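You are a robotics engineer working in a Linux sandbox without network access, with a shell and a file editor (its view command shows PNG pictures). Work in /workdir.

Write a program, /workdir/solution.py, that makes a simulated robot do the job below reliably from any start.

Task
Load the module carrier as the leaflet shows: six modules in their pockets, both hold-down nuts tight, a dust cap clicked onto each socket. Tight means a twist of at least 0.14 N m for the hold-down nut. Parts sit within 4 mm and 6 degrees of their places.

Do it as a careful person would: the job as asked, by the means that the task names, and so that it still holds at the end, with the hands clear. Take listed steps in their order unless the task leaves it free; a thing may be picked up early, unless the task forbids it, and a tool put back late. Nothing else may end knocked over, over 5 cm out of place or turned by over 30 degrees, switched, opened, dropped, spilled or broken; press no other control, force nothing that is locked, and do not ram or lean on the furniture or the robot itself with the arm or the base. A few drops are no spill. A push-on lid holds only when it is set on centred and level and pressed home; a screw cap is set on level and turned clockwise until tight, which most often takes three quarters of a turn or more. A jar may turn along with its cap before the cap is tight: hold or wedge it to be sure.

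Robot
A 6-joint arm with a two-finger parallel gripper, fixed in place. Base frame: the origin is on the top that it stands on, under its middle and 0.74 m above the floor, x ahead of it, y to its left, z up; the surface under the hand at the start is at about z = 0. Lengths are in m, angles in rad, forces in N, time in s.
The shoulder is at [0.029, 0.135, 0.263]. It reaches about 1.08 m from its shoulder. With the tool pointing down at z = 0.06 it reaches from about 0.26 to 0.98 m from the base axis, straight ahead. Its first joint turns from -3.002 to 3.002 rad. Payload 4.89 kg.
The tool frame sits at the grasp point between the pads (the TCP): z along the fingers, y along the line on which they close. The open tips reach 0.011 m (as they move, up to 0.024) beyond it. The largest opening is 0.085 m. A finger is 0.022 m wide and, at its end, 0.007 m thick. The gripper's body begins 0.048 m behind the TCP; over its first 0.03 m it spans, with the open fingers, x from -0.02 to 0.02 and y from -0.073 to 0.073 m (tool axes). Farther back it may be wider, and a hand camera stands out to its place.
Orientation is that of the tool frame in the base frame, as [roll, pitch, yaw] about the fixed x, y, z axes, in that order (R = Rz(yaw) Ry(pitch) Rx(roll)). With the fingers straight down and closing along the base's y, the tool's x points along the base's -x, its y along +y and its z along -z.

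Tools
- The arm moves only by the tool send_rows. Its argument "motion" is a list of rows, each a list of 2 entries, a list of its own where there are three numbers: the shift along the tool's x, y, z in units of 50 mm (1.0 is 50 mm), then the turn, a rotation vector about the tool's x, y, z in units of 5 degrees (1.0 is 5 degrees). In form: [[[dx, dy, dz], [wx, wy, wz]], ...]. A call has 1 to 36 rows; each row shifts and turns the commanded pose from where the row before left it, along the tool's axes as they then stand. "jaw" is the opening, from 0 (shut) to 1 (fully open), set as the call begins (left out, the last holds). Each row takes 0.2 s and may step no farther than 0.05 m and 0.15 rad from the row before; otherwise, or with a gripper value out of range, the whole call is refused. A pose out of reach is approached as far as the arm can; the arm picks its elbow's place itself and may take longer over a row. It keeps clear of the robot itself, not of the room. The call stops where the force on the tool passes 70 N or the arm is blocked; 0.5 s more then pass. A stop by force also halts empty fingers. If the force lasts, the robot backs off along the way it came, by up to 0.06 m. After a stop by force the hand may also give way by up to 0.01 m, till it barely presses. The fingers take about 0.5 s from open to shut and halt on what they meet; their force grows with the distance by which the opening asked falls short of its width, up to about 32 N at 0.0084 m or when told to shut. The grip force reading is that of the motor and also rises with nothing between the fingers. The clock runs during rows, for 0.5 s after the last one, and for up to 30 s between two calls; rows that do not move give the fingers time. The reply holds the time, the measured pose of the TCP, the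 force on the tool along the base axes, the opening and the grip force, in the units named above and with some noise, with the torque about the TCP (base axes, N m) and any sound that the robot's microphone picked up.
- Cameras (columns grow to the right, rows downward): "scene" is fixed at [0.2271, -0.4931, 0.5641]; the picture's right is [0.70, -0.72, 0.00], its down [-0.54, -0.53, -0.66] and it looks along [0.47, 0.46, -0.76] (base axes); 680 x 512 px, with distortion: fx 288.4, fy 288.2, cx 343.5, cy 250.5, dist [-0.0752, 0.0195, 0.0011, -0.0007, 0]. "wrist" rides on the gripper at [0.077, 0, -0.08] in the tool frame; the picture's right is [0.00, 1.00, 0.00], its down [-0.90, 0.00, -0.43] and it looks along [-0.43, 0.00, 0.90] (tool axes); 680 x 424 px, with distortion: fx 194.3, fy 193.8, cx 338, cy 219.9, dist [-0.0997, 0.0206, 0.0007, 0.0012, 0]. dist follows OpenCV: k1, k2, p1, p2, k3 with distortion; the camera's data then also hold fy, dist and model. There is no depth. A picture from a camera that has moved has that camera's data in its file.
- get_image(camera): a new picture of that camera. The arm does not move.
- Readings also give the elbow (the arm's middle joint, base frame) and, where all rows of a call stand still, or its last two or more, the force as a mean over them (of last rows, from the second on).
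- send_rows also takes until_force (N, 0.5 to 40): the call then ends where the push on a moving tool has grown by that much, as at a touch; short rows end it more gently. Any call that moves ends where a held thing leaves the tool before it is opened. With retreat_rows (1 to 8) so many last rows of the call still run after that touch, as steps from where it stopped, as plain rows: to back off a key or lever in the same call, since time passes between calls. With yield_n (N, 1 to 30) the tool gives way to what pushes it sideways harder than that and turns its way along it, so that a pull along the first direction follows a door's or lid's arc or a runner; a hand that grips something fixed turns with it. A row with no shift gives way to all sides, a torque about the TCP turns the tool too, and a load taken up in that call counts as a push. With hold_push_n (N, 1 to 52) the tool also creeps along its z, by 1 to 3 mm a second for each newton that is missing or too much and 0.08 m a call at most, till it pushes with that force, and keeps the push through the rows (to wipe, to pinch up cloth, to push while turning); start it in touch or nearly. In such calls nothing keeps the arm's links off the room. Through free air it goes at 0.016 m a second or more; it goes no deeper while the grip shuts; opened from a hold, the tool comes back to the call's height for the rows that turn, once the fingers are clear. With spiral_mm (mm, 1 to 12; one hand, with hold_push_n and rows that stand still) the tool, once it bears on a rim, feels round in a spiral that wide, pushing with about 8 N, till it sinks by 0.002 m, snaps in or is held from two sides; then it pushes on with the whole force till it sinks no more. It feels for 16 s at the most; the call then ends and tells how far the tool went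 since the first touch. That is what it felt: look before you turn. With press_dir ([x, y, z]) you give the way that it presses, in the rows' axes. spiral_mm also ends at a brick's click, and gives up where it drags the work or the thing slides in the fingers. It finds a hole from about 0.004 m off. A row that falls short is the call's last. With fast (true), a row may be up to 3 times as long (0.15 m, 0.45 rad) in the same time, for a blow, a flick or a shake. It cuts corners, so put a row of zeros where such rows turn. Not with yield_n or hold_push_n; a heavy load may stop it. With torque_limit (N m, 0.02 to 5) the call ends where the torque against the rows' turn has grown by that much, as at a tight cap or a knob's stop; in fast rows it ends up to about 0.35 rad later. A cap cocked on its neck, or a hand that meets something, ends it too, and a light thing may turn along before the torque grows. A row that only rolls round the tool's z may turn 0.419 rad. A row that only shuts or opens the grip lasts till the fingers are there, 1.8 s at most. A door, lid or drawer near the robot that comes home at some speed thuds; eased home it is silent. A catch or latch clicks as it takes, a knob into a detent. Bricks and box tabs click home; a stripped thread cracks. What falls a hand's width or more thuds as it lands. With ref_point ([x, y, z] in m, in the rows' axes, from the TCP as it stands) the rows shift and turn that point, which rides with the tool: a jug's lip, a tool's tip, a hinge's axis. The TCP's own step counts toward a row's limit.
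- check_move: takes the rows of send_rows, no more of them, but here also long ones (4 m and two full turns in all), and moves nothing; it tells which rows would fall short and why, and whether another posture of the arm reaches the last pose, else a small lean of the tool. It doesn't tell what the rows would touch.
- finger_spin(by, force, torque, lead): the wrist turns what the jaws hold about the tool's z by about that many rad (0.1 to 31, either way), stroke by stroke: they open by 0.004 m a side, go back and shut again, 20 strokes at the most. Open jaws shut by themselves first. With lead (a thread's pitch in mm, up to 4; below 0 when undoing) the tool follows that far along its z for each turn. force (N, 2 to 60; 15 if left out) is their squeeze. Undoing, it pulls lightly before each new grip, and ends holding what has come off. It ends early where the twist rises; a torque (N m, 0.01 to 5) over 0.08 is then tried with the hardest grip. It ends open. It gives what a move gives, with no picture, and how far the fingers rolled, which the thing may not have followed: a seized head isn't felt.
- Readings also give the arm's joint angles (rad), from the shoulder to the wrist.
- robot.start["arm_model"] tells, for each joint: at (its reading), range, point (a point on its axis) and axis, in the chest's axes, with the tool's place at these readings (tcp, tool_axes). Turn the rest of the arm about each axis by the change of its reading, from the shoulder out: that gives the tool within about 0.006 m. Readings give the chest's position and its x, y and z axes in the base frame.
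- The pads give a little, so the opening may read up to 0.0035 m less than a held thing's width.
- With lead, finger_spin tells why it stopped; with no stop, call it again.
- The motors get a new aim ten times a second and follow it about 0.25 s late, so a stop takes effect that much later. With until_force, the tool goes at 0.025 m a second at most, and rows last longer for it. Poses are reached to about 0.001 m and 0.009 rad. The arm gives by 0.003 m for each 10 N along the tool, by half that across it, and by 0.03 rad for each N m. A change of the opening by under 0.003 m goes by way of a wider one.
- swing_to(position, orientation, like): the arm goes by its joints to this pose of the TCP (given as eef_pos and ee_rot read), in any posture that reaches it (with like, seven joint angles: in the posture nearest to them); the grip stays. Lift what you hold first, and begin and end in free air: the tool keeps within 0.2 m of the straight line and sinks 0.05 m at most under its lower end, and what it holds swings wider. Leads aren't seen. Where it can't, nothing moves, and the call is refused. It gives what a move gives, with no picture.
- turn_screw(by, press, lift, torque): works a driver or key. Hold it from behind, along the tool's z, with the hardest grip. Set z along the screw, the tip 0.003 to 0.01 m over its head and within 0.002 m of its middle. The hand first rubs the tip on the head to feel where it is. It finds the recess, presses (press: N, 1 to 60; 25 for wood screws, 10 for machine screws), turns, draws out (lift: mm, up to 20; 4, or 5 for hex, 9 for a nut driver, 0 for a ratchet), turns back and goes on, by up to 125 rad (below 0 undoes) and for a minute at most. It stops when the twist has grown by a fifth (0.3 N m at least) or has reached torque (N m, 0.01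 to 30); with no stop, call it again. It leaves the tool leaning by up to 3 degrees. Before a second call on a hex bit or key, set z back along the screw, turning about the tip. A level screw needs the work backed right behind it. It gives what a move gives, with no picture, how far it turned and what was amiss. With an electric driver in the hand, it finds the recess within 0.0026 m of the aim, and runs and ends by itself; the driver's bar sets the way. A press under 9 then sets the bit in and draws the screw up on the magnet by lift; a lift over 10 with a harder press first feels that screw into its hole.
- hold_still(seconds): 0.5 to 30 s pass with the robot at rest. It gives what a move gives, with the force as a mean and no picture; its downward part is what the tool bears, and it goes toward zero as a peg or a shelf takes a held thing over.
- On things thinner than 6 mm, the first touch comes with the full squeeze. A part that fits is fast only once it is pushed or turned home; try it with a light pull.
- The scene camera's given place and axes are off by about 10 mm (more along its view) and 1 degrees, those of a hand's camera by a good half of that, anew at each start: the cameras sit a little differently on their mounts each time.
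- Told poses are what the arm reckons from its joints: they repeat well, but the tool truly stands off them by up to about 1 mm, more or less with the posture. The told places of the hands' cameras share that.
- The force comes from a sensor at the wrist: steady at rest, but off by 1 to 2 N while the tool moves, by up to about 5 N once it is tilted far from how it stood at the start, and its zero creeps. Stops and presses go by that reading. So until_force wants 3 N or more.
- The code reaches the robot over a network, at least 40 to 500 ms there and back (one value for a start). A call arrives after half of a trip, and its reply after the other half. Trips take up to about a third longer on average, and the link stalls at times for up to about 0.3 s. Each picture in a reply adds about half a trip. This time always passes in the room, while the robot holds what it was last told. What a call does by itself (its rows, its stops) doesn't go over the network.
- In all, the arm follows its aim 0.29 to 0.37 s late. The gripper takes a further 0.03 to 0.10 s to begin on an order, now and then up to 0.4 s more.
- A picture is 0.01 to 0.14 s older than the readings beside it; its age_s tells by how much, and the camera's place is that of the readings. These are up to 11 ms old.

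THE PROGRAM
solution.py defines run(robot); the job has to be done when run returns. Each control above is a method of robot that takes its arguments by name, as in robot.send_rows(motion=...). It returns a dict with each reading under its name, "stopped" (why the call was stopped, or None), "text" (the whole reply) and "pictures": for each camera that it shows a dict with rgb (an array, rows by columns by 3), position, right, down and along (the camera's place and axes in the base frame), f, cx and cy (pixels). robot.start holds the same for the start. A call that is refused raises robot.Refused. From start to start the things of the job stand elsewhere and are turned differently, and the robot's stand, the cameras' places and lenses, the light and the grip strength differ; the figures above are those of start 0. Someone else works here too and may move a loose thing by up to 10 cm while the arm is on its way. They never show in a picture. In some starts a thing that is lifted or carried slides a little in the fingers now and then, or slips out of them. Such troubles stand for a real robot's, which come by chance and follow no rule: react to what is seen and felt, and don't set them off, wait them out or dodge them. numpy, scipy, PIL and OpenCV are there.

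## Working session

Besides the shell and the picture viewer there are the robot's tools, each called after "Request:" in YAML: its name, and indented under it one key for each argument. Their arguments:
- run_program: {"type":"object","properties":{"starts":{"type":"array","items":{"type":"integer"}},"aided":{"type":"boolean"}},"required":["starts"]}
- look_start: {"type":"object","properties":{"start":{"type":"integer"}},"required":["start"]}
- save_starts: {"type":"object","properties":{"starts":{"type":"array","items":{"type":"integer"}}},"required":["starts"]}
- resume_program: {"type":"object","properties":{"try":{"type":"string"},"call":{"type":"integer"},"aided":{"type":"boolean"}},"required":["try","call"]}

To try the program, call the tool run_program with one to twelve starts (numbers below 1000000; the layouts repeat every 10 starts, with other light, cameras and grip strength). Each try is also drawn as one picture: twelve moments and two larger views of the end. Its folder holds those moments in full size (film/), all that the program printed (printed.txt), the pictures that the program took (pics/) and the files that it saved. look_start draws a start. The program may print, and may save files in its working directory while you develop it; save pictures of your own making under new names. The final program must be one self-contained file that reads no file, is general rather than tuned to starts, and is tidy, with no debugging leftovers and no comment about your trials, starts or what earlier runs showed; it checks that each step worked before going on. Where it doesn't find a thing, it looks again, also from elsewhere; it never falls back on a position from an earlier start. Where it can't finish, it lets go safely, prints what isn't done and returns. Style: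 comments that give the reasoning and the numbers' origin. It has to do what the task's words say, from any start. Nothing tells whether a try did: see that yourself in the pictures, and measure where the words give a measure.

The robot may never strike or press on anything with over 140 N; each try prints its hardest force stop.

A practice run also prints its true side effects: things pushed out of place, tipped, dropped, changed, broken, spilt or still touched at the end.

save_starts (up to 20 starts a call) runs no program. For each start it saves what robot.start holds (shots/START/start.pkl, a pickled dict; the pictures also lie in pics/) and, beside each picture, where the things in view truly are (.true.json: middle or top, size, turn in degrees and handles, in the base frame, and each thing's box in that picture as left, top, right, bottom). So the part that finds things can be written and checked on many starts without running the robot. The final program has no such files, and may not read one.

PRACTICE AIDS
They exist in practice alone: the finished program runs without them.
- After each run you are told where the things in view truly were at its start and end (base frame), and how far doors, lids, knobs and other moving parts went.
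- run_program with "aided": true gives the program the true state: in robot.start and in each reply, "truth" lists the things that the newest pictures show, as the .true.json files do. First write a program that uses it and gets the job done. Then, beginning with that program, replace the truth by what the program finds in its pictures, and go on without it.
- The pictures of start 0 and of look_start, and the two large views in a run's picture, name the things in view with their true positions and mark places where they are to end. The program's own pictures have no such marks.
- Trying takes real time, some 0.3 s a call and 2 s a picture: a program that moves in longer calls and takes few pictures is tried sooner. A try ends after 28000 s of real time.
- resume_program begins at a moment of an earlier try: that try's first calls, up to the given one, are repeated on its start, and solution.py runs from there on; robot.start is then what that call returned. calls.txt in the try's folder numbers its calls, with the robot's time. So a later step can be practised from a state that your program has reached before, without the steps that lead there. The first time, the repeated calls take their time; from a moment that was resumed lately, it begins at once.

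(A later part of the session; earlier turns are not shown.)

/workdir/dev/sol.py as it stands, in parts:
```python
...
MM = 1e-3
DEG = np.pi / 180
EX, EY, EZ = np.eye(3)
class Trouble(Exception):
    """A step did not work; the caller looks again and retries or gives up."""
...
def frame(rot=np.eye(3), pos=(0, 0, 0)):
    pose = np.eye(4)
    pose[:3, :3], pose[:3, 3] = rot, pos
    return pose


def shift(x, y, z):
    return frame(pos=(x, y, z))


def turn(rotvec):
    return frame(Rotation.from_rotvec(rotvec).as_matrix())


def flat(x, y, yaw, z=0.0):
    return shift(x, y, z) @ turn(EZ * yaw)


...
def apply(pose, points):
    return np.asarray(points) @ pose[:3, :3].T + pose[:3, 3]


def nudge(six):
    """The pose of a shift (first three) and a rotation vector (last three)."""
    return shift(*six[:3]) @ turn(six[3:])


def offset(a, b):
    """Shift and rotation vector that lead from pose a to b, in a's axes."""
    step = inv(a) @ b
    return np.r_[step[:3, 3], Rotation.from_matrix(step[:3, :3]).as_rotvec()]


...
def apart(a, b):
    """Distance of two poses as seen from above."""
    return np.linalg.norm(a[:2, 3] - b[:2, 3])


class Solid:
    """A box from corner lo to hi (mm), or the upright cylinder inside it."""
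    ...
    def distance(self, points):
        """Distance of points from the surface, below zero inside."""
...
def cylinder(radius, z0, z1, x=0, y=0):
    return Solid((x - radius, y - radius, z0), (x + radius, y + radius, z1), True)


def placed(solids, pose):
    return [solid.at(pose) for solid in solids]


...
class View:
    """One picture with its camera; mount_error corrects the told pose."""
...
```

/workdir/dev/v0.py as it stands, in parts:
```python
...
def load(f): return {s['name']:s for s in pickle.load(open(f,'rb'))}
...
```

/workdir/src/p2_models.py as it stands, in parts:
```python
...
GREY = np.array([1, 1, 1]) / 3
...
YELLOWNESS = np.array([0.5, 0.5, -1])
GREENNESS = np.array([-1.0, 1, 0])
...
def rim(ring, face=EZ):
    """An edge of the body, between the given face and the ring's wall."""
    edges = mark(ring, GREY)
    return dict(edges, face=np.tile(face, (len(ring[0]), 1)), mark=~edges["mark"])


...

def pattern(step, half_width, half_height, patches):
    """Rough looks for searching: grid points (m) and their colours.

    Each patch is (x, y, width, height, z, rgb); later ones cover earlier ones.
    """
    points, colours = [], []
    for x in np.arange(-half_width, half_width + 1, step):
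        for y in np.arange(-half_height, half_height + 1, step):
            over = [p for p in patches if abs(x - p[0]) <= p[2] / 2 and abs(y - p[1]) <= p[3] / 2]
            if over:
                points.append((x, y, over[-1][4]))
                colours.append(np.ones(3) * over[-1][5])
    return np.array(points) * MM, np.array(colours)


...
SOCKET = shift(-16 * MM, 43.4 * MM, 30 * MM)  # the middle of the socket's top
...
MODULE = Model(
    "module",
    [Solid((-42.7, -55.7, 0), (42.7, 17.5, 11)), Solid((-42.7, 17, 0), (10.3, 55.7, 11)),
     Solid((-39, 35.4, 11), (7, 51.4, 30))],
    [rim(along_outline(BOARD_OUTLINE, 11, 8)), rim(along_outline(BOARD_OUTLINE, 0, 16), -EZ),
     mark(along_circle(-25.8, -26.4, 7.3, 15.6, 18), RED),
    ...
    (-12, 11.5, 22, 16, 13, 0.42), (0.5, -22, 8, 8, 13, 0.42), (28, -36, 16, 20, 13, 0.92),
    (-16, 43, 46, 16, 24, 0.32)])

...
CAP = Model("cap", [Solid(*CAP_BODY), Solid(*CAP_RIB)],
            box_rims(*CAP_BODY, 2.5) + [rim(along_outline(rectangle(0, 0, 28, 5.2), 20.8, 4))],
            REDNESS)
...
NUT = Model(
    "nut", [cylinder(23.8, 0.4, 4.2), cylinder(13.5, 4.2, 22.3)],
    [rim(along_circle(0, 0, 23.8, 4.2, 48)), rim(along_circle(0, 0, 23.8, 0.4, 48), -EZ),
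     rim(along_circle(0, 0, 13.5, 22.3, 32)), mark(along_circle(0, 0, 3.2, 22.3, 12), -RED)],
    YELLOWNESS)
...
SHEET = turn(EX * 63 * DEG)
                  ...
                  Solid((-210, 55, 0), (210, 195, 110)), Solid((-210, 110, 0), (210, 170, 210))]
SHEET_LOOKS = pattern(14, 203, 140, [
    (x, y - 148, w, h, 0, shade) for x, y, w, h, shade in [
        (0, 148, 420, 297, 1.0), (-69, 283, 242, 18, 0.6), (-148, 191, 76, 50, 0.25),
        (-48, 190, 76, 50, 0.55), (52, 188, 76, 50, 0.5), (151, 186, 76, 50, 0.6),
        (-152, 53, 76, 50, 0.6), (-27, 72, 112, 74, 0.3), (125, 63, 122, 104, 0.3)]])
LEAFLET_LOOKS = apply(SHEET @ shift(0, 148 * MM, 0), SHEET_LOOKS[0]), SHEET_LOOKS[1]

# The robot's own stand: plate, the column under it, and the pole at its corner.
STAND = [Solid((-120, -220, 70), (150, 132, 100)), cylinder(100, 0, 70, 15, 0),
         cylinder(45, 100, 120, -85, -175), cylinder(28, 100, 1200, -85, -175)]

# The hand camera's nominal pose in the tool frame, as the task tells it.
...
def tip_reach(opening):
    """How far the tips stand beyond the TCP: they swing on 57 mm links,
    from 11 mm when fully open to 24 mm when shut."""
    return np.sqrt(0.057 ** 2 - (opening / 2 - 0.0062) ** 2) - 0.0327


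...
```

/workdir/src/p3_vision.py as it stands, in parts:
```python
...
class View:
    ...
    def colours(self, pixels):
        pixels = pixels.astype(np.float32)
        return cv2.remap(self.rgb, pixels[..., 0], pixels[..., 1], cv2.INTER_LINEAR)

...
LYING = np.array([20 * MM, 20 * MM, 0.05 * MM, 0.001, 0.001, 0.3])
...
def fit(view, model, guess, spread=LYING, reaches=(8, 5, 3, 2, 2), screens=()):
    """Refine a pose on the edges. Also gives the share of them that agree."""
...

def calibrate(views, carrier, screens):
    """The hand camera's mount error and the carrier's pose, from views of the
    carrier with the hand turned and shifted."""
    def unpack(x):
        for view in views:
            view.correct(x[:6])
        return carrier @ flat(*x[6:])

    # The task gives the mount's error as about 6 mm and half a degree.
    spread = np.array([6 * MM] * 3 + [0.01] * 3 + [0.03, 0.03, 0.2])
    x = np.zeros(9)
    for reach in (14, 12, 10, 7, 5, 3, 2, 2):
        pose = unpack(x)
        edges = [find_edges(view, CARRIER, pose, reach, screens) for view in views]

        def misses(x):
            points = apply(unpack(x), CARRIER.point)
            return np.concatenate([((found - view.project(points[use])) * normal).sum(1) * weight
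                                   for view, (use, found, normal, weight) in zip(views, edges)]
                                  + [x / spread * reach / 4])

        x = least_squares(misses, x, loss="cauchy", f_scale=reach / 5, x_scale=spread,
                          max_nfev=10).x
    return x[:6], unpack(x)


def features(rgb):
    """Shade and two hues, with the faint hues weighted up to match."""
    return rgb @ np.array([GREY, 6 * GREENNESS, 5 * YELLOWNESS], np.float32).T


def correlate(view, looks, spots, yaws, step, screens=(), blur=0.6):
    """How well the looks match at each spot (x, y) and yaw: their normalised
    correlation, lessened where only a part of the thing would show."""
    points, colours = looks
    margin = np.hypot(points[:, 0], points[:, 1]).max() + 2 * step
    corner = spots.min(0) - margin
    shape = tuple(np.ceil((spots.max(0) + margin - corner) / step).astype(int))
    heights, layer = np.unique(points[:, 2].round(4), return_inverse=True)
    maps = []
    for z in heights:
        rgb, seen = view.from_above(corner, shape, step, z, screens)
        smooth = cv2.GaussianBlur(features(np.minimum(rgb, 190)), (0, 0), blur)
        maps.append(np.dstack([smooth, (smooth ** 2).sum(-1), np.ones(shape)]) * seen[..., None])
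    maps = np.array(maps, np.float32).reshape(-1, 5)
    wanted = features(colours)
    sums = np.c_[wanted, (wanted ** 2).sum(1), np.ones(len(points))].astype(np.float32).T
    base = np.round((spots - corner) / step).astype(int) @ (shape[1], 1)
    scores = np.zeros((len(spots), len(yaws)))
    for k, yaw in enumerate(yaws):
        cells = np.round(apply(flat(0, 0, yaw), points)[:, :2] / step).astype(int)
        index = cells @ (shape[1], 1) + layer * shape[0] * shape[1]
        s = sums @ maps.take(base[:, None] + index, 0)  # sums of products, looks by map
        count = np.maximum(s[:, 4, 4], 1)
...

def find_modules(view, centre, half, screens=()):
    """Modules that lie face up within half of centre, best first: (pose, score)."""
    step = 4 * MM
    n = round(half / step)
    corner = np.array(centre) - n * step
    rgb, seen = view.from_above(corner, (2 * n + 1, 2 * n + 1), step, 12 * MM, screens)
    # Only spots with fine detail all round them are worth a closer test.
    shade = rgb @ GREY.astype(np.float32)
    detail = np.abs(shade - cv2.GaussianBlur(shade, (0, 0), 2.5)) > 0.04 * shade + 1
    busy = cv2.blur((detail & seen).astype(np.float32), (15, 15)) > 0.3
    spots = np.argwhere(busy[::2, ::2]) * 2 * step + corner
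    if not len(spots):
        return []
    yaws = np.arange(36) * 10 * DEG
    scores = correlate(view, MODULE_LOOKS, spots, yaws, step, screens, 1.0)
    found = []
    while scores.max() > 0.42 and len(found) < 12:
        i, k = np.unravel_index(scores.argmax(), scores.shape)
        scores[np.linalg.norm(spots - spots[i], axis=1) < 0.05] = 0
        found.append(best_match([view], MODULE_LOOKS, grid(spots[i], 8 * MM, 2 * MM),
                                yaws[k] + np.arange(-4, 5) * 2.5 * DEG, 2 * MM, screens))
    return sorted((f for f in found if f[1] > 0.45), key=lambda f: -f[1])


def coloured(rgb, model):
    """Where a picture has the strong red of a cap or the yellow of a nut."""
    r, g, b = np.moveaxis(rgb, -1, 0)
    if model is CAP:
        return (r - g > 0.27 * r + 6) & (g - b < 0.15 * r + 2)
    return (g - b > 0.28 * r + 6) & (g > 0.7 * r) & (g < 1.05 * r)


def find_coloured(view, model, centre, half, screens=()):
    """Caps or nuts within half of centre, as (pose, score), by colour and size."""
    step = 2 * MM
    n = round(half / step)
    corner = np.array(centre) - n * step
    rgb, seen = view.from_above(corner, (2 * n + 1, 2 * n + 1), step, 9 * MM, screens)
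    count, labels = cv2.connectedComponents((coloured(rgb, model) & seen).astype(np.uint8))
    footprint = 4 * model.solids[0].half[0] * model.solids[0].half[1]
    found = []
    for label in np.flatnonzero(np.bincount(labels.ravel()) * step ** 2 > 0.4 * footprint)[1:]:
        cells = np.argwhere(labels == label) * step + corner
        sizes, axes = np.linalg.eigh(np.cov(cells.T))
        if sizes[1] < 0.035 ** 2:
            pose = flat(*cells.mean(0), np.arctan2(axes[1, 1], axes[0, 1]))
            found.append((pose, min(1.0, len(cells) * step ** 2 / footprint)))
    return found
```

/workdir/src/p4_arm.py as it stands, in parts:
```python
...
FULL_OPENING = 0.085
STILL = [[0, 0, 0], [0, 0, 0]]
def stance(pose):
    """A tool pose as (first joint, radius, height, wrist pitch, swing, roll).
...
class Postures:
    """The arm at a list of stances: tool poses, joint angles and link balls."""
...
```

```bash
cd /workdir; python3 - <<'E'
p='src/p2_models.py'; s=open(p).read()
s=s.replace('''def pattern(step, half_width, half_height, patches):
    """Rough looks for searching: grid points (m) and their colours.

    Each patch is (x, y, width, height, z, rgb); later ones cover earlier ones.
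    """''','''def pattern(step, half_width, half_height, patches, hue=2, pose=np.eye(4)):
    """Rough looks for searching: grid points (m), their colours, and the mixes
    that are compared: shade and two hues, weighted by hue.

    Each patch is (x, y, width, height, z, rgb); later ones cover earlier ones.
    """''')
s=s.replace('''    return np.array(points) * MM, np.array(colours)
''','''    mixes = np.array([GREY, hue * GREENNESS, hue * YELLOWNESS], np.float32).T
    return apply(pose, np.array(points) * MM), np.array(colours), mixes
''')
s=s.replace("(-16, 43, 46, 16, 24, 0.32)])","(-16, 43, 46, 16, 24, 0.32)], hue=5.5)  # glints change its shades, but hardly its hues")
s=s.replace("SHEET_LOOKS = pattern(","LEAFLET_LOOKS = pattern(")
s=s.replace('''(125, 63, 122, 104, 0.3)]])
LEAFLET_LOOKS = apply(SHEET @ shift(0, 148 * MM, 0), SHEET_LOOKS[0]), SHEET_LOOKS[1]
''','''(125, 63, 122, 104, 0.3)]],
    pose=SHEET @ shift(0, 148 * MM, 0))
WALL = Solid((-2000, 210, 0), (2000, 700, 1500))  # the room ends behind the leaflet's prop
''')
s=s.replace('''# The robot's own stand: plate, the column under it, and the pole at its corner.
STAND = [Solid((-120, -220, 70), (150, 132, 100)), cylinder(100, 0, 70, 15, 0),
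         cylinder(45, 100, 120, -85, -175), cylinder(28, 100, 1200, -85, -175)]
''','''# The robot's own stand: plate, the column under it, the arm's foot on it, and
# the pole at its corner.
POLE = cylinder(28, 100, 1200, -85, -175)
STAND = [Solid((-120, -220, 70), (150, 132, 100)), cylinder(100, 0, 70, 15, 0),
         cylinder(74, 100, 200, 60, 0), cylinder(45, 100, 120, -85, -175), POLE]
''')
s=s.replace('''def placed(solids''','''def placed(solids''')
open(p,'w').write(s)
p='src/p3_vision.py'; s=open(p).read()
a=s.index('def features'); b=s.index('def correlate')
s=s[:a]+s[b:]
s=s.replace("    points, colours = looks\n","    points, colours, mixes = looks\n")
s=s.replace("features(np.minimum(rgb, 190))","np.minimum(rgb, 190) @ mixes").replace("features(colours)","colours @ mixes")
s=s.replace('''def calibrate(''','''def best_fit(view, model, guesses, spread=LYING, screens=(), reaches=(8, 5, 3, 2, 2)):
    """A fit holds only within some 5 mm close up, so it is begun from several
    guesses, the likeliest first, until one agrees well."""
    best = guesses[0], 0.0
    for guess in guesses:
        pose, score = fit(view, model, guess, spread, reaches, screens)
        if score > best[1] + 0.02:
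            best = pose, score
        if best[1] > 0.75:
            break
    return best


def calibrate(''')
a=s.index('def find_modules'); b=s.index('def coloured')
s=s[:a]+s[a:b].replace('Modules that lie face up within half of centre, best first: (pose, score).','Rough poses of what may be modules, face up within half of centre.').replace("    return sorted((f for f in found if f[1] > 0.45), key=lambda f: -f[1])","    return [pose for pose, score in found if score > 0.42]")+s[b:]
s=s.replace("Caps or nuts within half of centre, as (pose, score), by colour and size.","Rough poses of caps or nuts within half of centre, by colour and size.")
s=s.replace('''            pose = flat(*cells.mean(0), np.arctan2(axes[1, 1], axes[0, 1]))
            found.append((pose, min(1.0, len(cells) * step ** 2 / footprint)))
    return found
''','''            found.append(flat(*cells.mean(0), np.arctan2(axes[1, 1], axes[0, 1])))
    return found


def candidates(view, model, centre, half, screens=()):
    if model is MODULE:
        return find_modules(view, centre, half, screens)
    return find_coloured(view, model, centre, half, screens)
''')
open(p,'w').write(s)
E
cat >> src/p4_arm.py <<'E'

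# Joint limits, drawn in from the told ranges: the upper arm leans back no
# farther than the stand reaches, the elbow stays off full stretch, and it
# folds only so far that the wrist clears the upper arm (found by check_move).
JOINTS_LOW = np.array([-2.9, -0.3, 0.22, -1.05, 0.35, -3.02])
JOINTS_HIGH = np.array([2.9, 1.9, 2.785, 4.65, 2.8, 3.02])
# The loaded carrier is the highest of the low things; travel stays above it.
LOW_THINGS = Solid((-2000, -2000, -100), (2000, 2000, 52))
TABLE = Solid((-2000, -2000, -100), (2000, 2000, 0))
TRAVEL_MARGIN = 12 * MM


def hand_balls(opening, load=()):
    """Balls (x, y, z, radius) in the tool frame that cover palm, camera,
    fingers and the points of a load."""
    w, tip = opening / 2 / MM, tip_reach(opening) / MM
    balls = [(0, 0, -72, 28), (0, 0, -108, 39), (85, 0, -92, 25), (50, 0, -118, 15),
             (-55, 0, -115, 25)]
    for s in (1, -1):
        balls += [(x, s * (w + 3.7), tip - 3.7 - back, 3.7)
                  for x in (-7.3, 0, 7.3) for back in (0, 8, 16, 24, 32)]
        balls += [(0, s * (w + 8), tip - 14, 7), (0, s * (w + 8), tip - 26, 7),
                  (0, s * (w + 12), tip - 48, 16), (0, s * (44 + w / 4), -64, 18)]
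    return np.array([*(np.array(balls) * MM), *((*point, 0) for point in load)])


def gaps(stances, balls, tall, low):
    """Room to spare at each stance, below zero where there is none. Gives three
    tables: for the joints, for the robot's own body, and for each other solid."""
    arm = Postures(stances)
    centres = balls[:, :3] @ arm.tools[:, :3, :3].transpose(0, 2, 1) + arm.tools[:, None, :3, 3]
    hand = np.dstack([centres, np.tile(balls[:, 3], (len(centres), 1))])
    moving = np.hstack([hand, arm.outer, arm.fore])
    links = np.hstack([arm.inner, arm.fore])

    def gap(solid, these):
        return (solid.distance(these[..., :3]) - these[..., 3]).min(1)

    between = (np.linalg.norm(hand[:, :, None, :3] - links[:, None, :, :3], axis=-1)
               - hand[:, :, None, 3] - links[:, None, :, 3])
    body = [between.min((1, 2)) - 12 * MM, gap(POLE, links)] + [gap(s, moving) for s in STAND]
    # Tall things are known only to a centimetre or so.
    others = [gap(s, moving) - 15 * MM for s in tall] + [gap(s, hand) for s in low]
    joints = np.minimum(arm.joints - JOINTS_LOW, JOINTS_HIGH - arm.joints)
    return joints, np.array(body).T, np.array(others).T


def fits(poses, balls, tall, low):
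    joints, body, others = gaps([stance(pose) for pose in poses], balls, tall, low)
    return joints.min() > 0 and body.min() > 3 * MM and others.min() > 0.4 * MM


def routes(start, goal):
    """Ways between two stances by way of a height and a radius, short and low ones first."""
    found = [[start, goal]]
    for height in (0, 0.1, 0.13, 0.17, 0.24, 0.33):
        up, down = (np.r_[c[:2], max(c[2], height), c[3:]] for c in (start, goal))
        found.append([start, up, down, goal])
        for radius in (0.3, 0.42, 0.56, 0.72):
            sweep = [np.r_[c[0], radius, c[2:]] for c in (up, down)]
            found += [[start, *before, *sweep, *after, goal]
                      for before in ([], [up]) for after in ([], [down])]
    weights = np.array([0.6, 1, 2, 0.25, 0.25, 0.1])
    return sorted(found, key=lambda way: np.linalg.norm(np.diff(way, axis=0) * weights, axis=1).sum())


def strides(poses):
    """Lengths and angles of the steps between poses."""
    cosines = (np.einsum("nij,nij->n", poses[1:, :3, :3], poses[:-1, :3, :3]) - 1) / 2
    return (np.linalg.norm(np.diff(poses[:, :3, 3], axis=0), axis=1),
            np.arccos(np.clip(cosines, -1, 1)))


def stepped(way, step=0.036, angle=0.13):
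    """Stances along a way, a row apart. Each corner comes twice, so that the
    lagging arm does not cut it."""
    stances = [way[0]]
    for a, b in zip(way, way[1:]):
        lengths, angles = strides(Postures(np.linspace(a, b, 21)).tools)
        count = int(np.ceil(20 * max(lengths.max() / step, angles.max() / angle) - 1e-3))
        if count:
            stances += [*np.linspace(a, b, count + 1)[1:], b]
    return np.array(stances)


class Arm:
    """Turns poses into rows and keeps the newest readings."""

    def __init__(self, robot):
        self.robot = robot
        self.read(robot.start)

    def read(self, reply):
        self.tool = frame(Rotation.from_euler("xyz", reply["ee_rot"]).as_matrix(), reply["eef_pos"])
        self.opening = float(np.clip(reply["opening"], 0, FULL_OPENING))
        return reply

    def rows(self, poses):
        steps = [offset(a, b) for a, b in zip([self.tool, *poses], poses)]
        return [[(s[:3] / 0.05).tolist(), (s[3:] / (5 * DEG)).tolist()] for s in steps]

    def send(self, rows, opening=None, **options):
        if opening is not None:
            options["jaw"] = min(opening / FULL_OPENING, 1.0)
        for first in range(0, len(rows), 36):
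            reply = self.read(self.robot.send_rows(motion=rows[first:first + 36], **options))
            if reply["stopped"]:
                break
        return reply

    def line(self, goal, step):
        """Poses on the straight way to goal."""
        whole = offset(self.tool, goal)
        count = int(max(np.linalg.norm(whole[:3]) / step, np.linalg.norm(whole[3:]) / 0.08)) + 1
        return [self.tool @ nudge(whole * (k + 1) / count) for k in range(count)]

    def near(self, goal, length, angle):
        miss = offset(self.tool, goal)
        return np.linalg.norm(miss[:3]) < length and np.linalg.norm(miss[3:]) < angle

    def follow(self, poses, opening=None):
        """A free move; the still rows let the arm settle before the next picture."""
        reply = self.send(self.rows(poses) + [STILL] * 2, opening)
        if reply["stopped"] or not self.near(poses[-1], 6 * MM, 0.04):
            raise Trouble(f"a move ended early ({reply['stopped']})")

    def move(self, goal, step=0.025):
        self.follow(self.line(goal, step))

    def feel(self, goal, force):
        """Go slowly toward goal until something pushes back; tells if it did."""
        reply = self.send(self.rows(self.line(goal, 4 * MM)), until_force=force)
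        return bool(reply["stopped"]), reply

    def jaws(self, opening):
        self.send([STILL], opening)

    def allows(self, stances):
        """Whether the robot's own guard against meeting itself lets a way pass."""
        picks = np.unique(np.linspace(1, len(stances) - 1, 36).round().astype(int))
        poses = Postures(stances[picks]).tools
        return "would fall short" not in self.robot.check_move(motion=self.rows(poses))

    def reaches(self, pose, balls):
        """Close to the robot's body its guard has the last word on a pose."""
        goal = stance(pose)
        if gaps([goal], balls, [], [TABLE])[1].min() > 30 * MM:
            return True
        start = stance(self.tool)
        middle = [np.array([c[0], 0.55, 0.25, 0, np.pi / 2, c[5]]) for c in (start, goal)]
        return self.allows(stepped([start, *middle, stance(pose @ shift(0, 0, -0.1)), goal]))

    def travel(self, goal, tall, low, load=(), opening=None):
        """Go to a pose by the best way that is clear."""
        balls = np.vstack([hand_balls(self.opening, load), hand_balls(opening or self.opening)])
        ends = np.array([self.tool[:3, 3], goal[:3, 3]])
        low = [solid for solid in low if solid.distance(ends).min() < 0.2] + [TABLE, LOW_THINGS]
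        for way in routes(stance(self.tool), stance(goal)):
            stances = stepped(way, 0.018, 0.13)
            joints, body, others = gaps(stances, balls, tall, low)
            lengths, angles = strides(Postures(stances).tools)
            gone = np.r_[0, np.cumsum(lengths + 0.08 * angles)]
            # No gap may be tighter on the way than at its ends; from under
            # the travel height the way must climb by at least 3 in 10.
            table = np.hstack([body, others])
            need = np.tile(np.minimum(table[0], table[-1]), (len(table), 1))
            need[:, -1] = np.minimum(table[0, -1] + 0.3 * gone, table[-1, -1] + 0.3 * (gone[-1] - gone))
            if ((table < np.minimum(need, TRAVEL_MARGIN) - 1 * MM).any()
                    or (joints < np.minimum(np.minimum(joints[0], joints[-1]), 0) - 0.01).any()):
                continue
            stances = stepped(way)
            if len(stances) > 1 and (body.min() > 30 * MM or self.allows(stances)):
                return self.follow(Postures(stances[1:]).tools, opening)
        raise Trouble("no clear way to the next pose")

E
cat > src/p5_grips.py <<'E'

# ------------------------------------------------------------------- grips

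DOWN = turn(EX * np.pi)
FINGER_PLAY = 12 * MM  # the jaws open this much wider than the part
APPROACH = shift(0, 0, -0.07)  # from here the part fills the middle of the picture
UPRIGHT = 31 * DEG  # a part goes into its place only in a grip that leans less
LEANS = np.array([0, 8, -8, 15, -15, 22, -22, 30, -30, 38, 45, 52, 60]) * DEG


class Grip:
    """A pinch on two opposite faces of a part; tool is the hand in the part's frame.

    The hand may lean about the line on which it closes (above zero: camera
    on top). The fingers' lowest corner stays at the height floor, and moves
    from the side of the face to its middle as the lean nears 45 degrees.
    """

    def __init__(self, middle, floor, heading, width, lean, cost):
        corner = np.copysign(11 * MM, -lean)
        self.tool = (flat(*middle, heading, floor) @ shift(corner * np.cos(2 * lean), 0, 0) @ DOWN
                     @ turn(EY * lean) @ shift(-corner, 0, -tip_reach(width)))
        self.width, self.lean = width, lean
        self.cost = cost + abs(lean) / (10 * DEG) * (1 if lean > 0 else 1.2)


def grips(middle, floor, faces):
    return [Grip(middle, floor * MM, heading * DEG, width * MM, lean, cost)
            for heading, width, cost in faces for lean in LEANS]


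# A module is held by its socket, with the tips above the components: best by
# the socket's ends, with the camera over the board. A cap is held by its ends
# or sides, and a nut by its hub, above the flange.
GRIPS = {
    MODULE: grips(SOCKET[:2, 3], 17.5, [(-90, 46, 0), (90, 46, 3), (0, 16, 3.5), (180, 16, 4)]),
    CAP: grips((0, 0), 1.5, [(90, 51.6, 0), (-90, 51.6, 0), (0, 21.6, 1.5), (180, 21.6, 1.5)]),
    NUT: grips((0, 0), 6.5, [(heading, 27, 0) for heading in range(0, 360, 30)])}
# Turns about the upright that leave a part the same.
SAME = {MODULE: [np.eye(4)], CAP: [np.eye(4), turn(EZ * np.pi)],
        NUT: [turn(EZ * k * 30 * DEG) for k in range(12)]}


class Part:
    def __init__(self, model, pose):
        self.model, self.pose = model, pose

    def solids(self):
        return placed(self.model.solids, self.pose)


class Place:
    """Where a part belongs, in the carrier's frame. A cap's place is on the
    module of another place. mouth is how far above its seat a part first
    meets the rim."""

    def __init__(self, name, model, seat, mouth, under=None):
        self.name, self.model, self.seat, self.mouth, self.under = name, model, seat, mouth, under
        self.filled = False


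def outline_points(model, pose):
    return apply(pose, model.point[::4])

E
echo ok
```

```text
ok
```

```bash
cd /workdir; cat dev/e5.py; cut -c1-600 runs/006_start10/printed.txt | tail -50; python3 - <<'E'
import sys; sys.path.insert(0,'dev')
from sol import *
import pickle
np.set_printoptions(precision=2,suppress=True,linewidth=200)
for i in range(20):
    s=pickle.load(open(f'shots/{i}/start.pkl','rb'))
    v=View(s['pictures']['wrist']); T=frame(Rotation.from_euler('xyz',s['ee_rot']).as_matrix(),s['eef_pos'])
    print(i,offset(T,v.tool)*1e3,v.focal,v.rgb.shape)
E
```

```text
def extra(r,robot): return {k:v for k,v in r.items() if k not in robot.start and k not in('mean force',"joints allow a turn about the tool's z of")}
def run(robot):
    x=X(robot); D=np.radians
    car=(0.55317,-0.03558,D(-44.38)); mod=(0.35442,-0.17759,D(137.96))
    g=fr(mod,[-0.016,0.0434,0.0385]); Rg=down(mod[2]-D(90))
    x.go(g+[0,0,0.04],Rg,jaw=0.75,quiet=True); x.go(g,quiet=True); x.p,x.R=pose_of(x.last); x.go(g,Rg,quiet=True)
    x.go(g,jaw=0,still=4,quiet=True); x.go(g+[0,0,0.04],quiet=True)
    pk=(*fr(car,[0.103,-0.064,0])[:2],car[2]+np.pi)
    h=fr(pk,[-0.016,0.0434,0.0385+0.006]); Rg=down(pk[2]-D(90))
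    x.go(h+[0,0,0.034],Rg,quiet=True); x.p,x.R=pose_of(x.last); x.go(h+[0,0,0.022],Rg,quiet=True); tr(x.shot('over')['reply'],'control',h)
    r=x.go(h-[0,0,0.004],step=0.003,until_force=5); 
    x.go(x.p,jaw=0.75,still=3,quiet=True); x.go(x.p+[0,0,0.05],quiet=True); tr(x.shot('placed')['reply'],'control',h)
    cap=(0.48729,-0.35996,D(-56.02+180))
    g=fr(cap,[0,0,0.0365])
    x.go(g+[0,0,0.05],down(cap[2]),jaw=0.25,quiet=True); fine(x,g)
    x.go(g,jaw=0,still=3,quiet=True); x.go(g+[0,0,0.06],quiet=True); tr(x.shot('clift')['reply'],'cap',g)
    Rg=down(pk[2])
    for off in [(0,0.003),(0,0.002),(0,0.001),(0,-0.001),(0,-0.002),(0,-0.003),(0.003,0),(0.002,0),(0.001,0),(-0.001,0),(-0.002,0),(-0.003,0),(0,0)]:
        h=fr(pk,[-0.016+off[0],0.0434+off[1],0.0365+0.036])
        x.go(h+[0,0,0.006],Rg,quiet=True); x.p,x.R=pose_of(x.last); x.go(h+[0,0,0.003],Rg,quiet=True)
        r=x.go(h-[0,0,0.012],step=0.001,until_force=3,quiet=True); print(off,'bottom above socket top %.1f'%((r['eef_pos'][2]-h[2])*1e3),r['ft_force'],extra(r,robot))
        t=x.shot('t')['reply']; tr(t,'control',h); tr(t,'cap',h)
        if off!=(0,0): x.go(x.p+[0,0,0.01],quiet=True)
    for k in range(14):
        r=x.go(x.p-[0,0,0.001],still=2,quiet=True); x.p=x.p*0+x.p; print(r['eef_pos'],r['ft_force'],r['stopped'],extra(r,robot))
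        if r['ft_force'][2]>35: break
    tr(x.shot('cin')['reply'],'cap',h)
    for k in range(10):
        r=x.go(x.p+[0,0,0.002],still=2,quiet=True); print(r['eef_pos'],r['ft_force'],r['stopped'],extra(r,robot))
    t=x.shot('t')['reply']; tr(t,'control',h); tr(t,'cap',h)
    x.go(h-[0,0,0.008],step=0.002,until_force=5)
    x.go(x.p,jaw=0.3,still=3,quiet=True); x.go(x.p+[0,0,0.06],quiet=True); t=x.shot('t')['reply']; tr(t,'control',h); tr(t,'cap',h)
    # drag
    m=np.array([0.726,-0.211,0.016+0.024])
    x.go(m+[0,0,0.05],down(D(160)),jaw=0,quiet=True); tr(x.shot('t')['reply'],'control',m)
    r=x.go(m-[0,0,0.004],step=0.002,until_force=4)
    r=x.go(x.p-[0,0,0.002],still=2)
    r=x.go(x.p+[0.04,0,0],step=0.005); tr(x.shot('t')['reply'],'control',m)
    x.save()
(0.001, 0) bottom above socket top -7.3 [0.3, -0.4, 0.4] {'heard': 'snap', 'stopped in row 13': "the force on the tool changed by as much as was asked; the commanded pose now lies on the row's line, as far along as the tool got"}
   truth tested control module [0.581, -0.153, 0.021] 135.0 1 [0.006, 0.037]
   truth dust cap [0.562, -0.195, 0.039] -44.0 1 [0.028, 0.05]
(-0.001, 0) bottom above socket top -0.2 [-0.7, 1.0, -1.1] {'stopped in row 6': "the force on the tool changed by as much as was asked; the commanded pose now lies on the row's line, as far along as the tool got"}
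   truth tested control module [0.583, -0.154, 0.028] 135.0 1 [0.013, 0.044]
   truth dust cap [0.564, -0.196, 0.046] -44.0 1 [0.036, 0.057]
(-0.002, 0) bottom above socket top 7.1 [0.2, 0.0, 0.2] {'stopped in row 4': "the force on the tool changed by as much as was asked; the commanded pose now lies on the row's line, as far along as the tool got"}
   truth tested control module [0.585, -0.155, 0.036] 135.0 3 [0.019, 0.053]
   truth dust cap [0.564, -0.196, 0.054] -44.0 3 [0.042, 0.066]
(-0.003, 0) bottom above socket top 7.2 [-0.1, 0.4, 1.2] {'stopped in row 2': "the force on the tool changed by as much as was asked; the commanded pose now lies on the row's line, as far along as the tool got"}
   truth tested control module [0.586, -0.156, 0.036] 135.0 3 [0.018, 0.053]
   truth dust cap [0.566, -0.197, 0.054] -44.0 3 [0.042, 0.066]
(0, 0) bottom above socket top 6.7 [-0.3, 0.3, 1.3] {'stopped in row 2': "the force on the tool changed by as much as was asked; the commanded pose now lies on the row's line, as far along as the tool got"}
   truth tested control module [0.583, -0.154, 0.036] 135.0 3 [0.018, 0.053]
   truth dust cap [0.562, -0.195, 0.054] -44.0 3 [0.042, 0.066]
[0.5629, -0.1954, 0.0792] [-1.1, 0.7, 3.2] None {}
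[0.5629, -0.1954, 0.0791] [-1.9, 1.1, 5.3] None {}
[0.5631, -0.1957, 0.0792] [-2.3, 0.9, 8.3] None {}
[0.5632, -0.1957, 0.0792] [-3.2, 1.8, 10.7] None {}
[0.5633, -0.1957, 0.0791] [-4.3, 2.4, 13.3] None {}
[0.5633, -0.1957, 0.0788] [-5.6, 3.1, 15.3] None {}
[0.5636, -0.1955, 0.0788] [-5.0, 2.9, 15.6] None {}
[0.5635, -0.1954, 0.0785] [-5.6, 3.1, 17.9] None {}
[0.5633, -0.1952, 0.078] [-4.1, 3.2, 19.1] None {}
[0.5635, -0.1953, 0.0779] [-6.8, 4.0, 23.0] None {}
[0.5637, -0.1954, 0.0779] [-6.3, 3.5, 22.8] None {}
[0.5635, -0.1953, 0.0776] [-4.9, 3.9, 24.7] None {}
[0.5637, -0.1955, 0.0775] [-5.6, 4.0, 27.2] None {}
[0.5637, -0.1956, 0.0774] [-6.4, 4.5, 29.9] None {}
   truth dust cap [0.564, -0.196, 0.052] -44.0 6 [0.039, 0.066]
[0.5639, -0.1957, 0.0775] [-4.8, 3.6, 25.4] None {}
[0.564, -0.1958, 0.0776] [-3.5, 2.8, 20.4] None {}
[0.5642, -0.1959, 0.0778] [-2.1, 2.0, 15.0] None {}
[0.564, -0.196, 0.0779] [-1.8, 1.6, 12.2] None {}
[0.5641, -0.1961, 0.078] [0.0, 0.5, 7.2] None {}
[0.5639, -0.1961, 0.0781] [1.7, -0.4, 2.7] None {}
[0.563, -0.1956, 0.0788] [0.3, 0.2, -0.9] None {}
[0.5629, -0.1957, 0.0809] [-0.2, 0.6, -0.9] None {}
[0.5629, -0.1956, 0.0827] [-0.1, 0.3, -1.1] None {}
[0.5628, -0.1955, 0.0851] [-0.2, 0.0, -1.0] None {}
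   truth tested control module [0.583, -0.154, 0.041] 135.0 5 [0.022, 0.06]
   truth dust cap [0.563, -0.195, 0.06] -44.0 5 [0.047, 0.072]
go [ 0.5631 -0.1956  0.0645] err mm [-0.3 -0.1 13.8] deg [-0.11 -0.    0.  ] F [-0.4, 0.3, 0.9] T [-0.05, -0.05, 0.02] op 0.0048 28.0 stop stopped in row 6: the force on the tool changed by as much as was asked; the commanded pose now lies on the row's line, as far along as the tool got pics [] t 120.1
   truth tested control module [0.583, -0.153, 0.029] 135.0 12 [0.006, 0.053]
   truth dust cap [0.56, -0.193, 0.05] -44.0 12 [0.034, 0.065]
   truth tested control module [0.726, -0.211, 0.015] 138.0 0 [0.0, 0.03]
go [ 0.726 -0.211  0.036] err mm [ 0.6  0.9 -0.2] deg [ 0.09  0.11 -0.08] F [-0.5, 0.4, 0.9] T [0.0, -0.08, 0.02] op 0.0 25.1 stop None pics [] t 130.9
go [ 0.726 -0.211  0.034] err mm [0.4 0.9 1. ] deg [ 0.09 -0.   -0.08] F [-0.1, 0.2, 0.7] T [-0.01, -0.03, 0.02] op 0.0 24.8 stop None pics [] t 132.2
go [ 0.766 -0.211  0.034] err mm [0.3 0.4 0.5] deg [ 0.09  0.06 -0.08] F [-0.9, 0.3, 0.6] T [-0.04, -0.08, 0.01] op 0.0 21.2 stop None pics [] t 134.7
   truth tested control module [0.752, -0.212, 0.015] 131.0 0 [0.0, 0.03]
0 [-0.47 -0.11 -0.17 -0.69  0.4   0.74] [194.3 193.8] (424, 680, 3)
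1 [ 0.7  -0.23 -0.29  1.89  0.79 -0.42] [194.3 193.8] (424, 680, 3)
2 [-0.1  -0.31 -0.1   1.2   0.   -1.14] [194.3 193.8] (424, 680, 3)
3 [ 0.4   0.38 -0.1   1.06 -0.75  1.33] [194.3 193.8] (424, 680, 3)
4 [-0.45  0.43 -0.35  1.77 -0.67  0.23] [194.3 193.8] (424, 680, 3)
5 [-0.29  0.22 -0.09  1.19  1.43 -0.2 ] [194.3 193.8] (424, 680, 3)
6 [ 0.01 -0.07 -0.09 -1.69  0.09 -0.93] [194.3 193.8] (424, 680, 3)
7 [ 0.67 -0.11 -0.13  0.93  0.85  0.16] [194.3 193.8] (424, 680, 3)
8 [ 0.3   0.42 -0.   -0.38  1.25 -1.07] [194.3 193.8] (424, 680, 3)
9 [ 0.54  0.3  -0.16 -0.13  0.54 -0.9 ] [194.3 193.8] (424, 680, 3)
10 [-0.34  0.2  -0.24 -0.11  0.8   1.19] [194.3 193.8] (424, 680, 3)
11 [-0.06 -0.09  0.04  1.08  0.54 -0.02] [194.3 193.8] (424, 680, 3)
12 [ 0.19  0.15 -0.12 -0.95  1.07 -0.73] [194.3 193.8] (424, 680, 3)
13 [ 0.19  0.32 -0.5   2.19 -1.34 -1.18] [194.3 193.8] (424, 680, 3)
14 [-0.44 -0.32 -0.05  0.38  0.01 -0.89] [194.3 193.8] (424, 680, 3)
15 [-0.11 -0.21 -0.01 -0.23 -0.13  2.39] [194.3 193.8] (424, 680, 3)
16 [ 0.47  0.39 -0.22 -1.23  0.44  0.68] [194.3 193.8] (424, 680, 3)
17 [-0.55  0.37 -0.15 -1.09 -0.67 -1.02] [194.3 193.8] (424, 680, 3)
18 [-0.24  0.22 -0.14  1.01 -0.54  0.95] [194.3 193.8] (424, 680, 3)
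19 [ 0.06 -0.61 -0.14 -1.17  0.76 -0.67] [194.3 193.8] (424, 680, 3)
```

```bash
cd /workdir; python3 - <<'E'
import sys; sys.path.insert(0,'dev')
from sol import *
from v0 import load
np.set_printoptions(precision=2,suppress=True,linewidth=200)
for run in ('003_start10','002_start0','005_start10'):
    S=load(f'runs/{run}/shots.pkl'); o=[]
    for k,s in S.items():
        if k=='scene': continue
        v=View(s); r=s['tool']; T=frame(Rotation.from_euler('xyz',r['ee_rot']).as_matrix(),r['eef_pos'])
        o.append(offset(T,v.tool)*1e3)
        if 'jaw' in k or 'grip' in k: print(k,o[-1])
    print(run,np.median(o,0),np.std(o,0))
E
grep -n -i -A3 "spin" runs/004_start10/printed.txt | cut -c1-900 | head -30; grep -c . runs/004_start10/printed.txt; cat dev/e3.py | tail -25
```

```text
jaw1.00 [-0.11  0.15 -0.01  0.28 -0.14 -0.57]
jaw0.75 [-0.11  0.05  0.09  0.23 -0.14 -0.57]
jaw0.50 [-0.01  0.15 -0.01  0.23 -0.12 -0.57]
jaw0.25 [-0.11  0.15 -0.01  0.23 -0.12 -0.57]
jaw0.12 [-0.01  0.15 -0.01  0.23 -0.12 -0.57]
jaw0.00 [-0.01  0.15 -0.01  0.23 -0.12 -0.57]
003_start10 [-0.01 -0.   -0.04  0.16 -0.12 -0.16] [0.28 0.24 0.22 0.78 1.03 0.88]
002_start0 [-0.17 -0.22 -0.14 -0.37 -0.    1.21] [0.19 0.18 0.13 0.9  1.1  0.68]
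Agrip [-0.04  0.29 -0.19 -0.46  0.81  0.5 ]
A2grip [ 0.01  0.31 -0.06  0.17  0.75  0.01]
Bgrip [ 0.27  0.04 -0.2   1.2   0.62 -0.02]
005_start10 [-0.02  0.25 -0.09 -0.36  0.65  0.07] [0.26 0.12 0.14 1.02 0.62 0.37]
63
    x.go(g+[0,0,0.05],down(cap[2]),jaw=0.25); fine(x,g); x.shot('cpre')
    r=x.go(g,jaw=0,still=3); say(r)
    r=x.go(g+[0,0,0.06],still=3); say(r); tr(x.shot('clift')['reply'],'cap',g)
    h=fr(pk,[-0.016,0.0434,0.0355+0.036])
    fine(x,h+[0,0,0.02],down(pk[2])); fine(x,h+[0,0,0.004]); tr(x.shot('cover')['reply'],'cap',h)
    for k in range(14):
        r=x.go(x.p-[0,0,0.0015],still=2,quiet=True); print(r['eef_pos'],r['ft_force'],r['stopped'],[k for k in r if k not in robot.start],r.get('sound'))
        if r['ft_force'][2]>40: break
    say(r); tr(x.shot('cin')['reply'],'cap',h)
    r=x.go(x.p+[0,0,0.003],jaw=0.3,still=3); say(r)
    x.go(x.p+[0,0,0.05]); tr(x.shot('cplaced')['reply'],'cap',h)
    # nut
    g=np.array([0.59333,-0.30083,0.031])
    x.go(g+[0,0,0.06],jaw=0.55); fine(x,g); x.shot('npre')
    r=x.go(g,jaw=0,still=3); say(r)
    r=x.go(g+[0,0,0.06],still=3); say(r); tr(x.shot('nlift')['reply'],'nut',g)
    h=fr(car,[0.0515,0,0.031+0.039])
    fine(x,h+[0,0,0.02]); fine(x,h+[0,0,0.003]); tr(x.shot('nover')['reply'],'nut',h)
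    r=x.go(h-[0,0,0.015],step=0.002,until_force=5); say(r); tr(x.shot('non')['reply'],'nut',h)
    for k in range(5):
        r=robot.finger_spin(by=20,force=15,torque=0.2,lead=1.0); say(r); tr(x.shot('nspin')['reply'],'nut',h)
        if r['stopped']: break
    x.p,x.R=pose_of(r)
    x.go(x.p+[0,0,0.05]); tr(x.shot('nplaced')['reply'],'nut',h)
    x.save()
```

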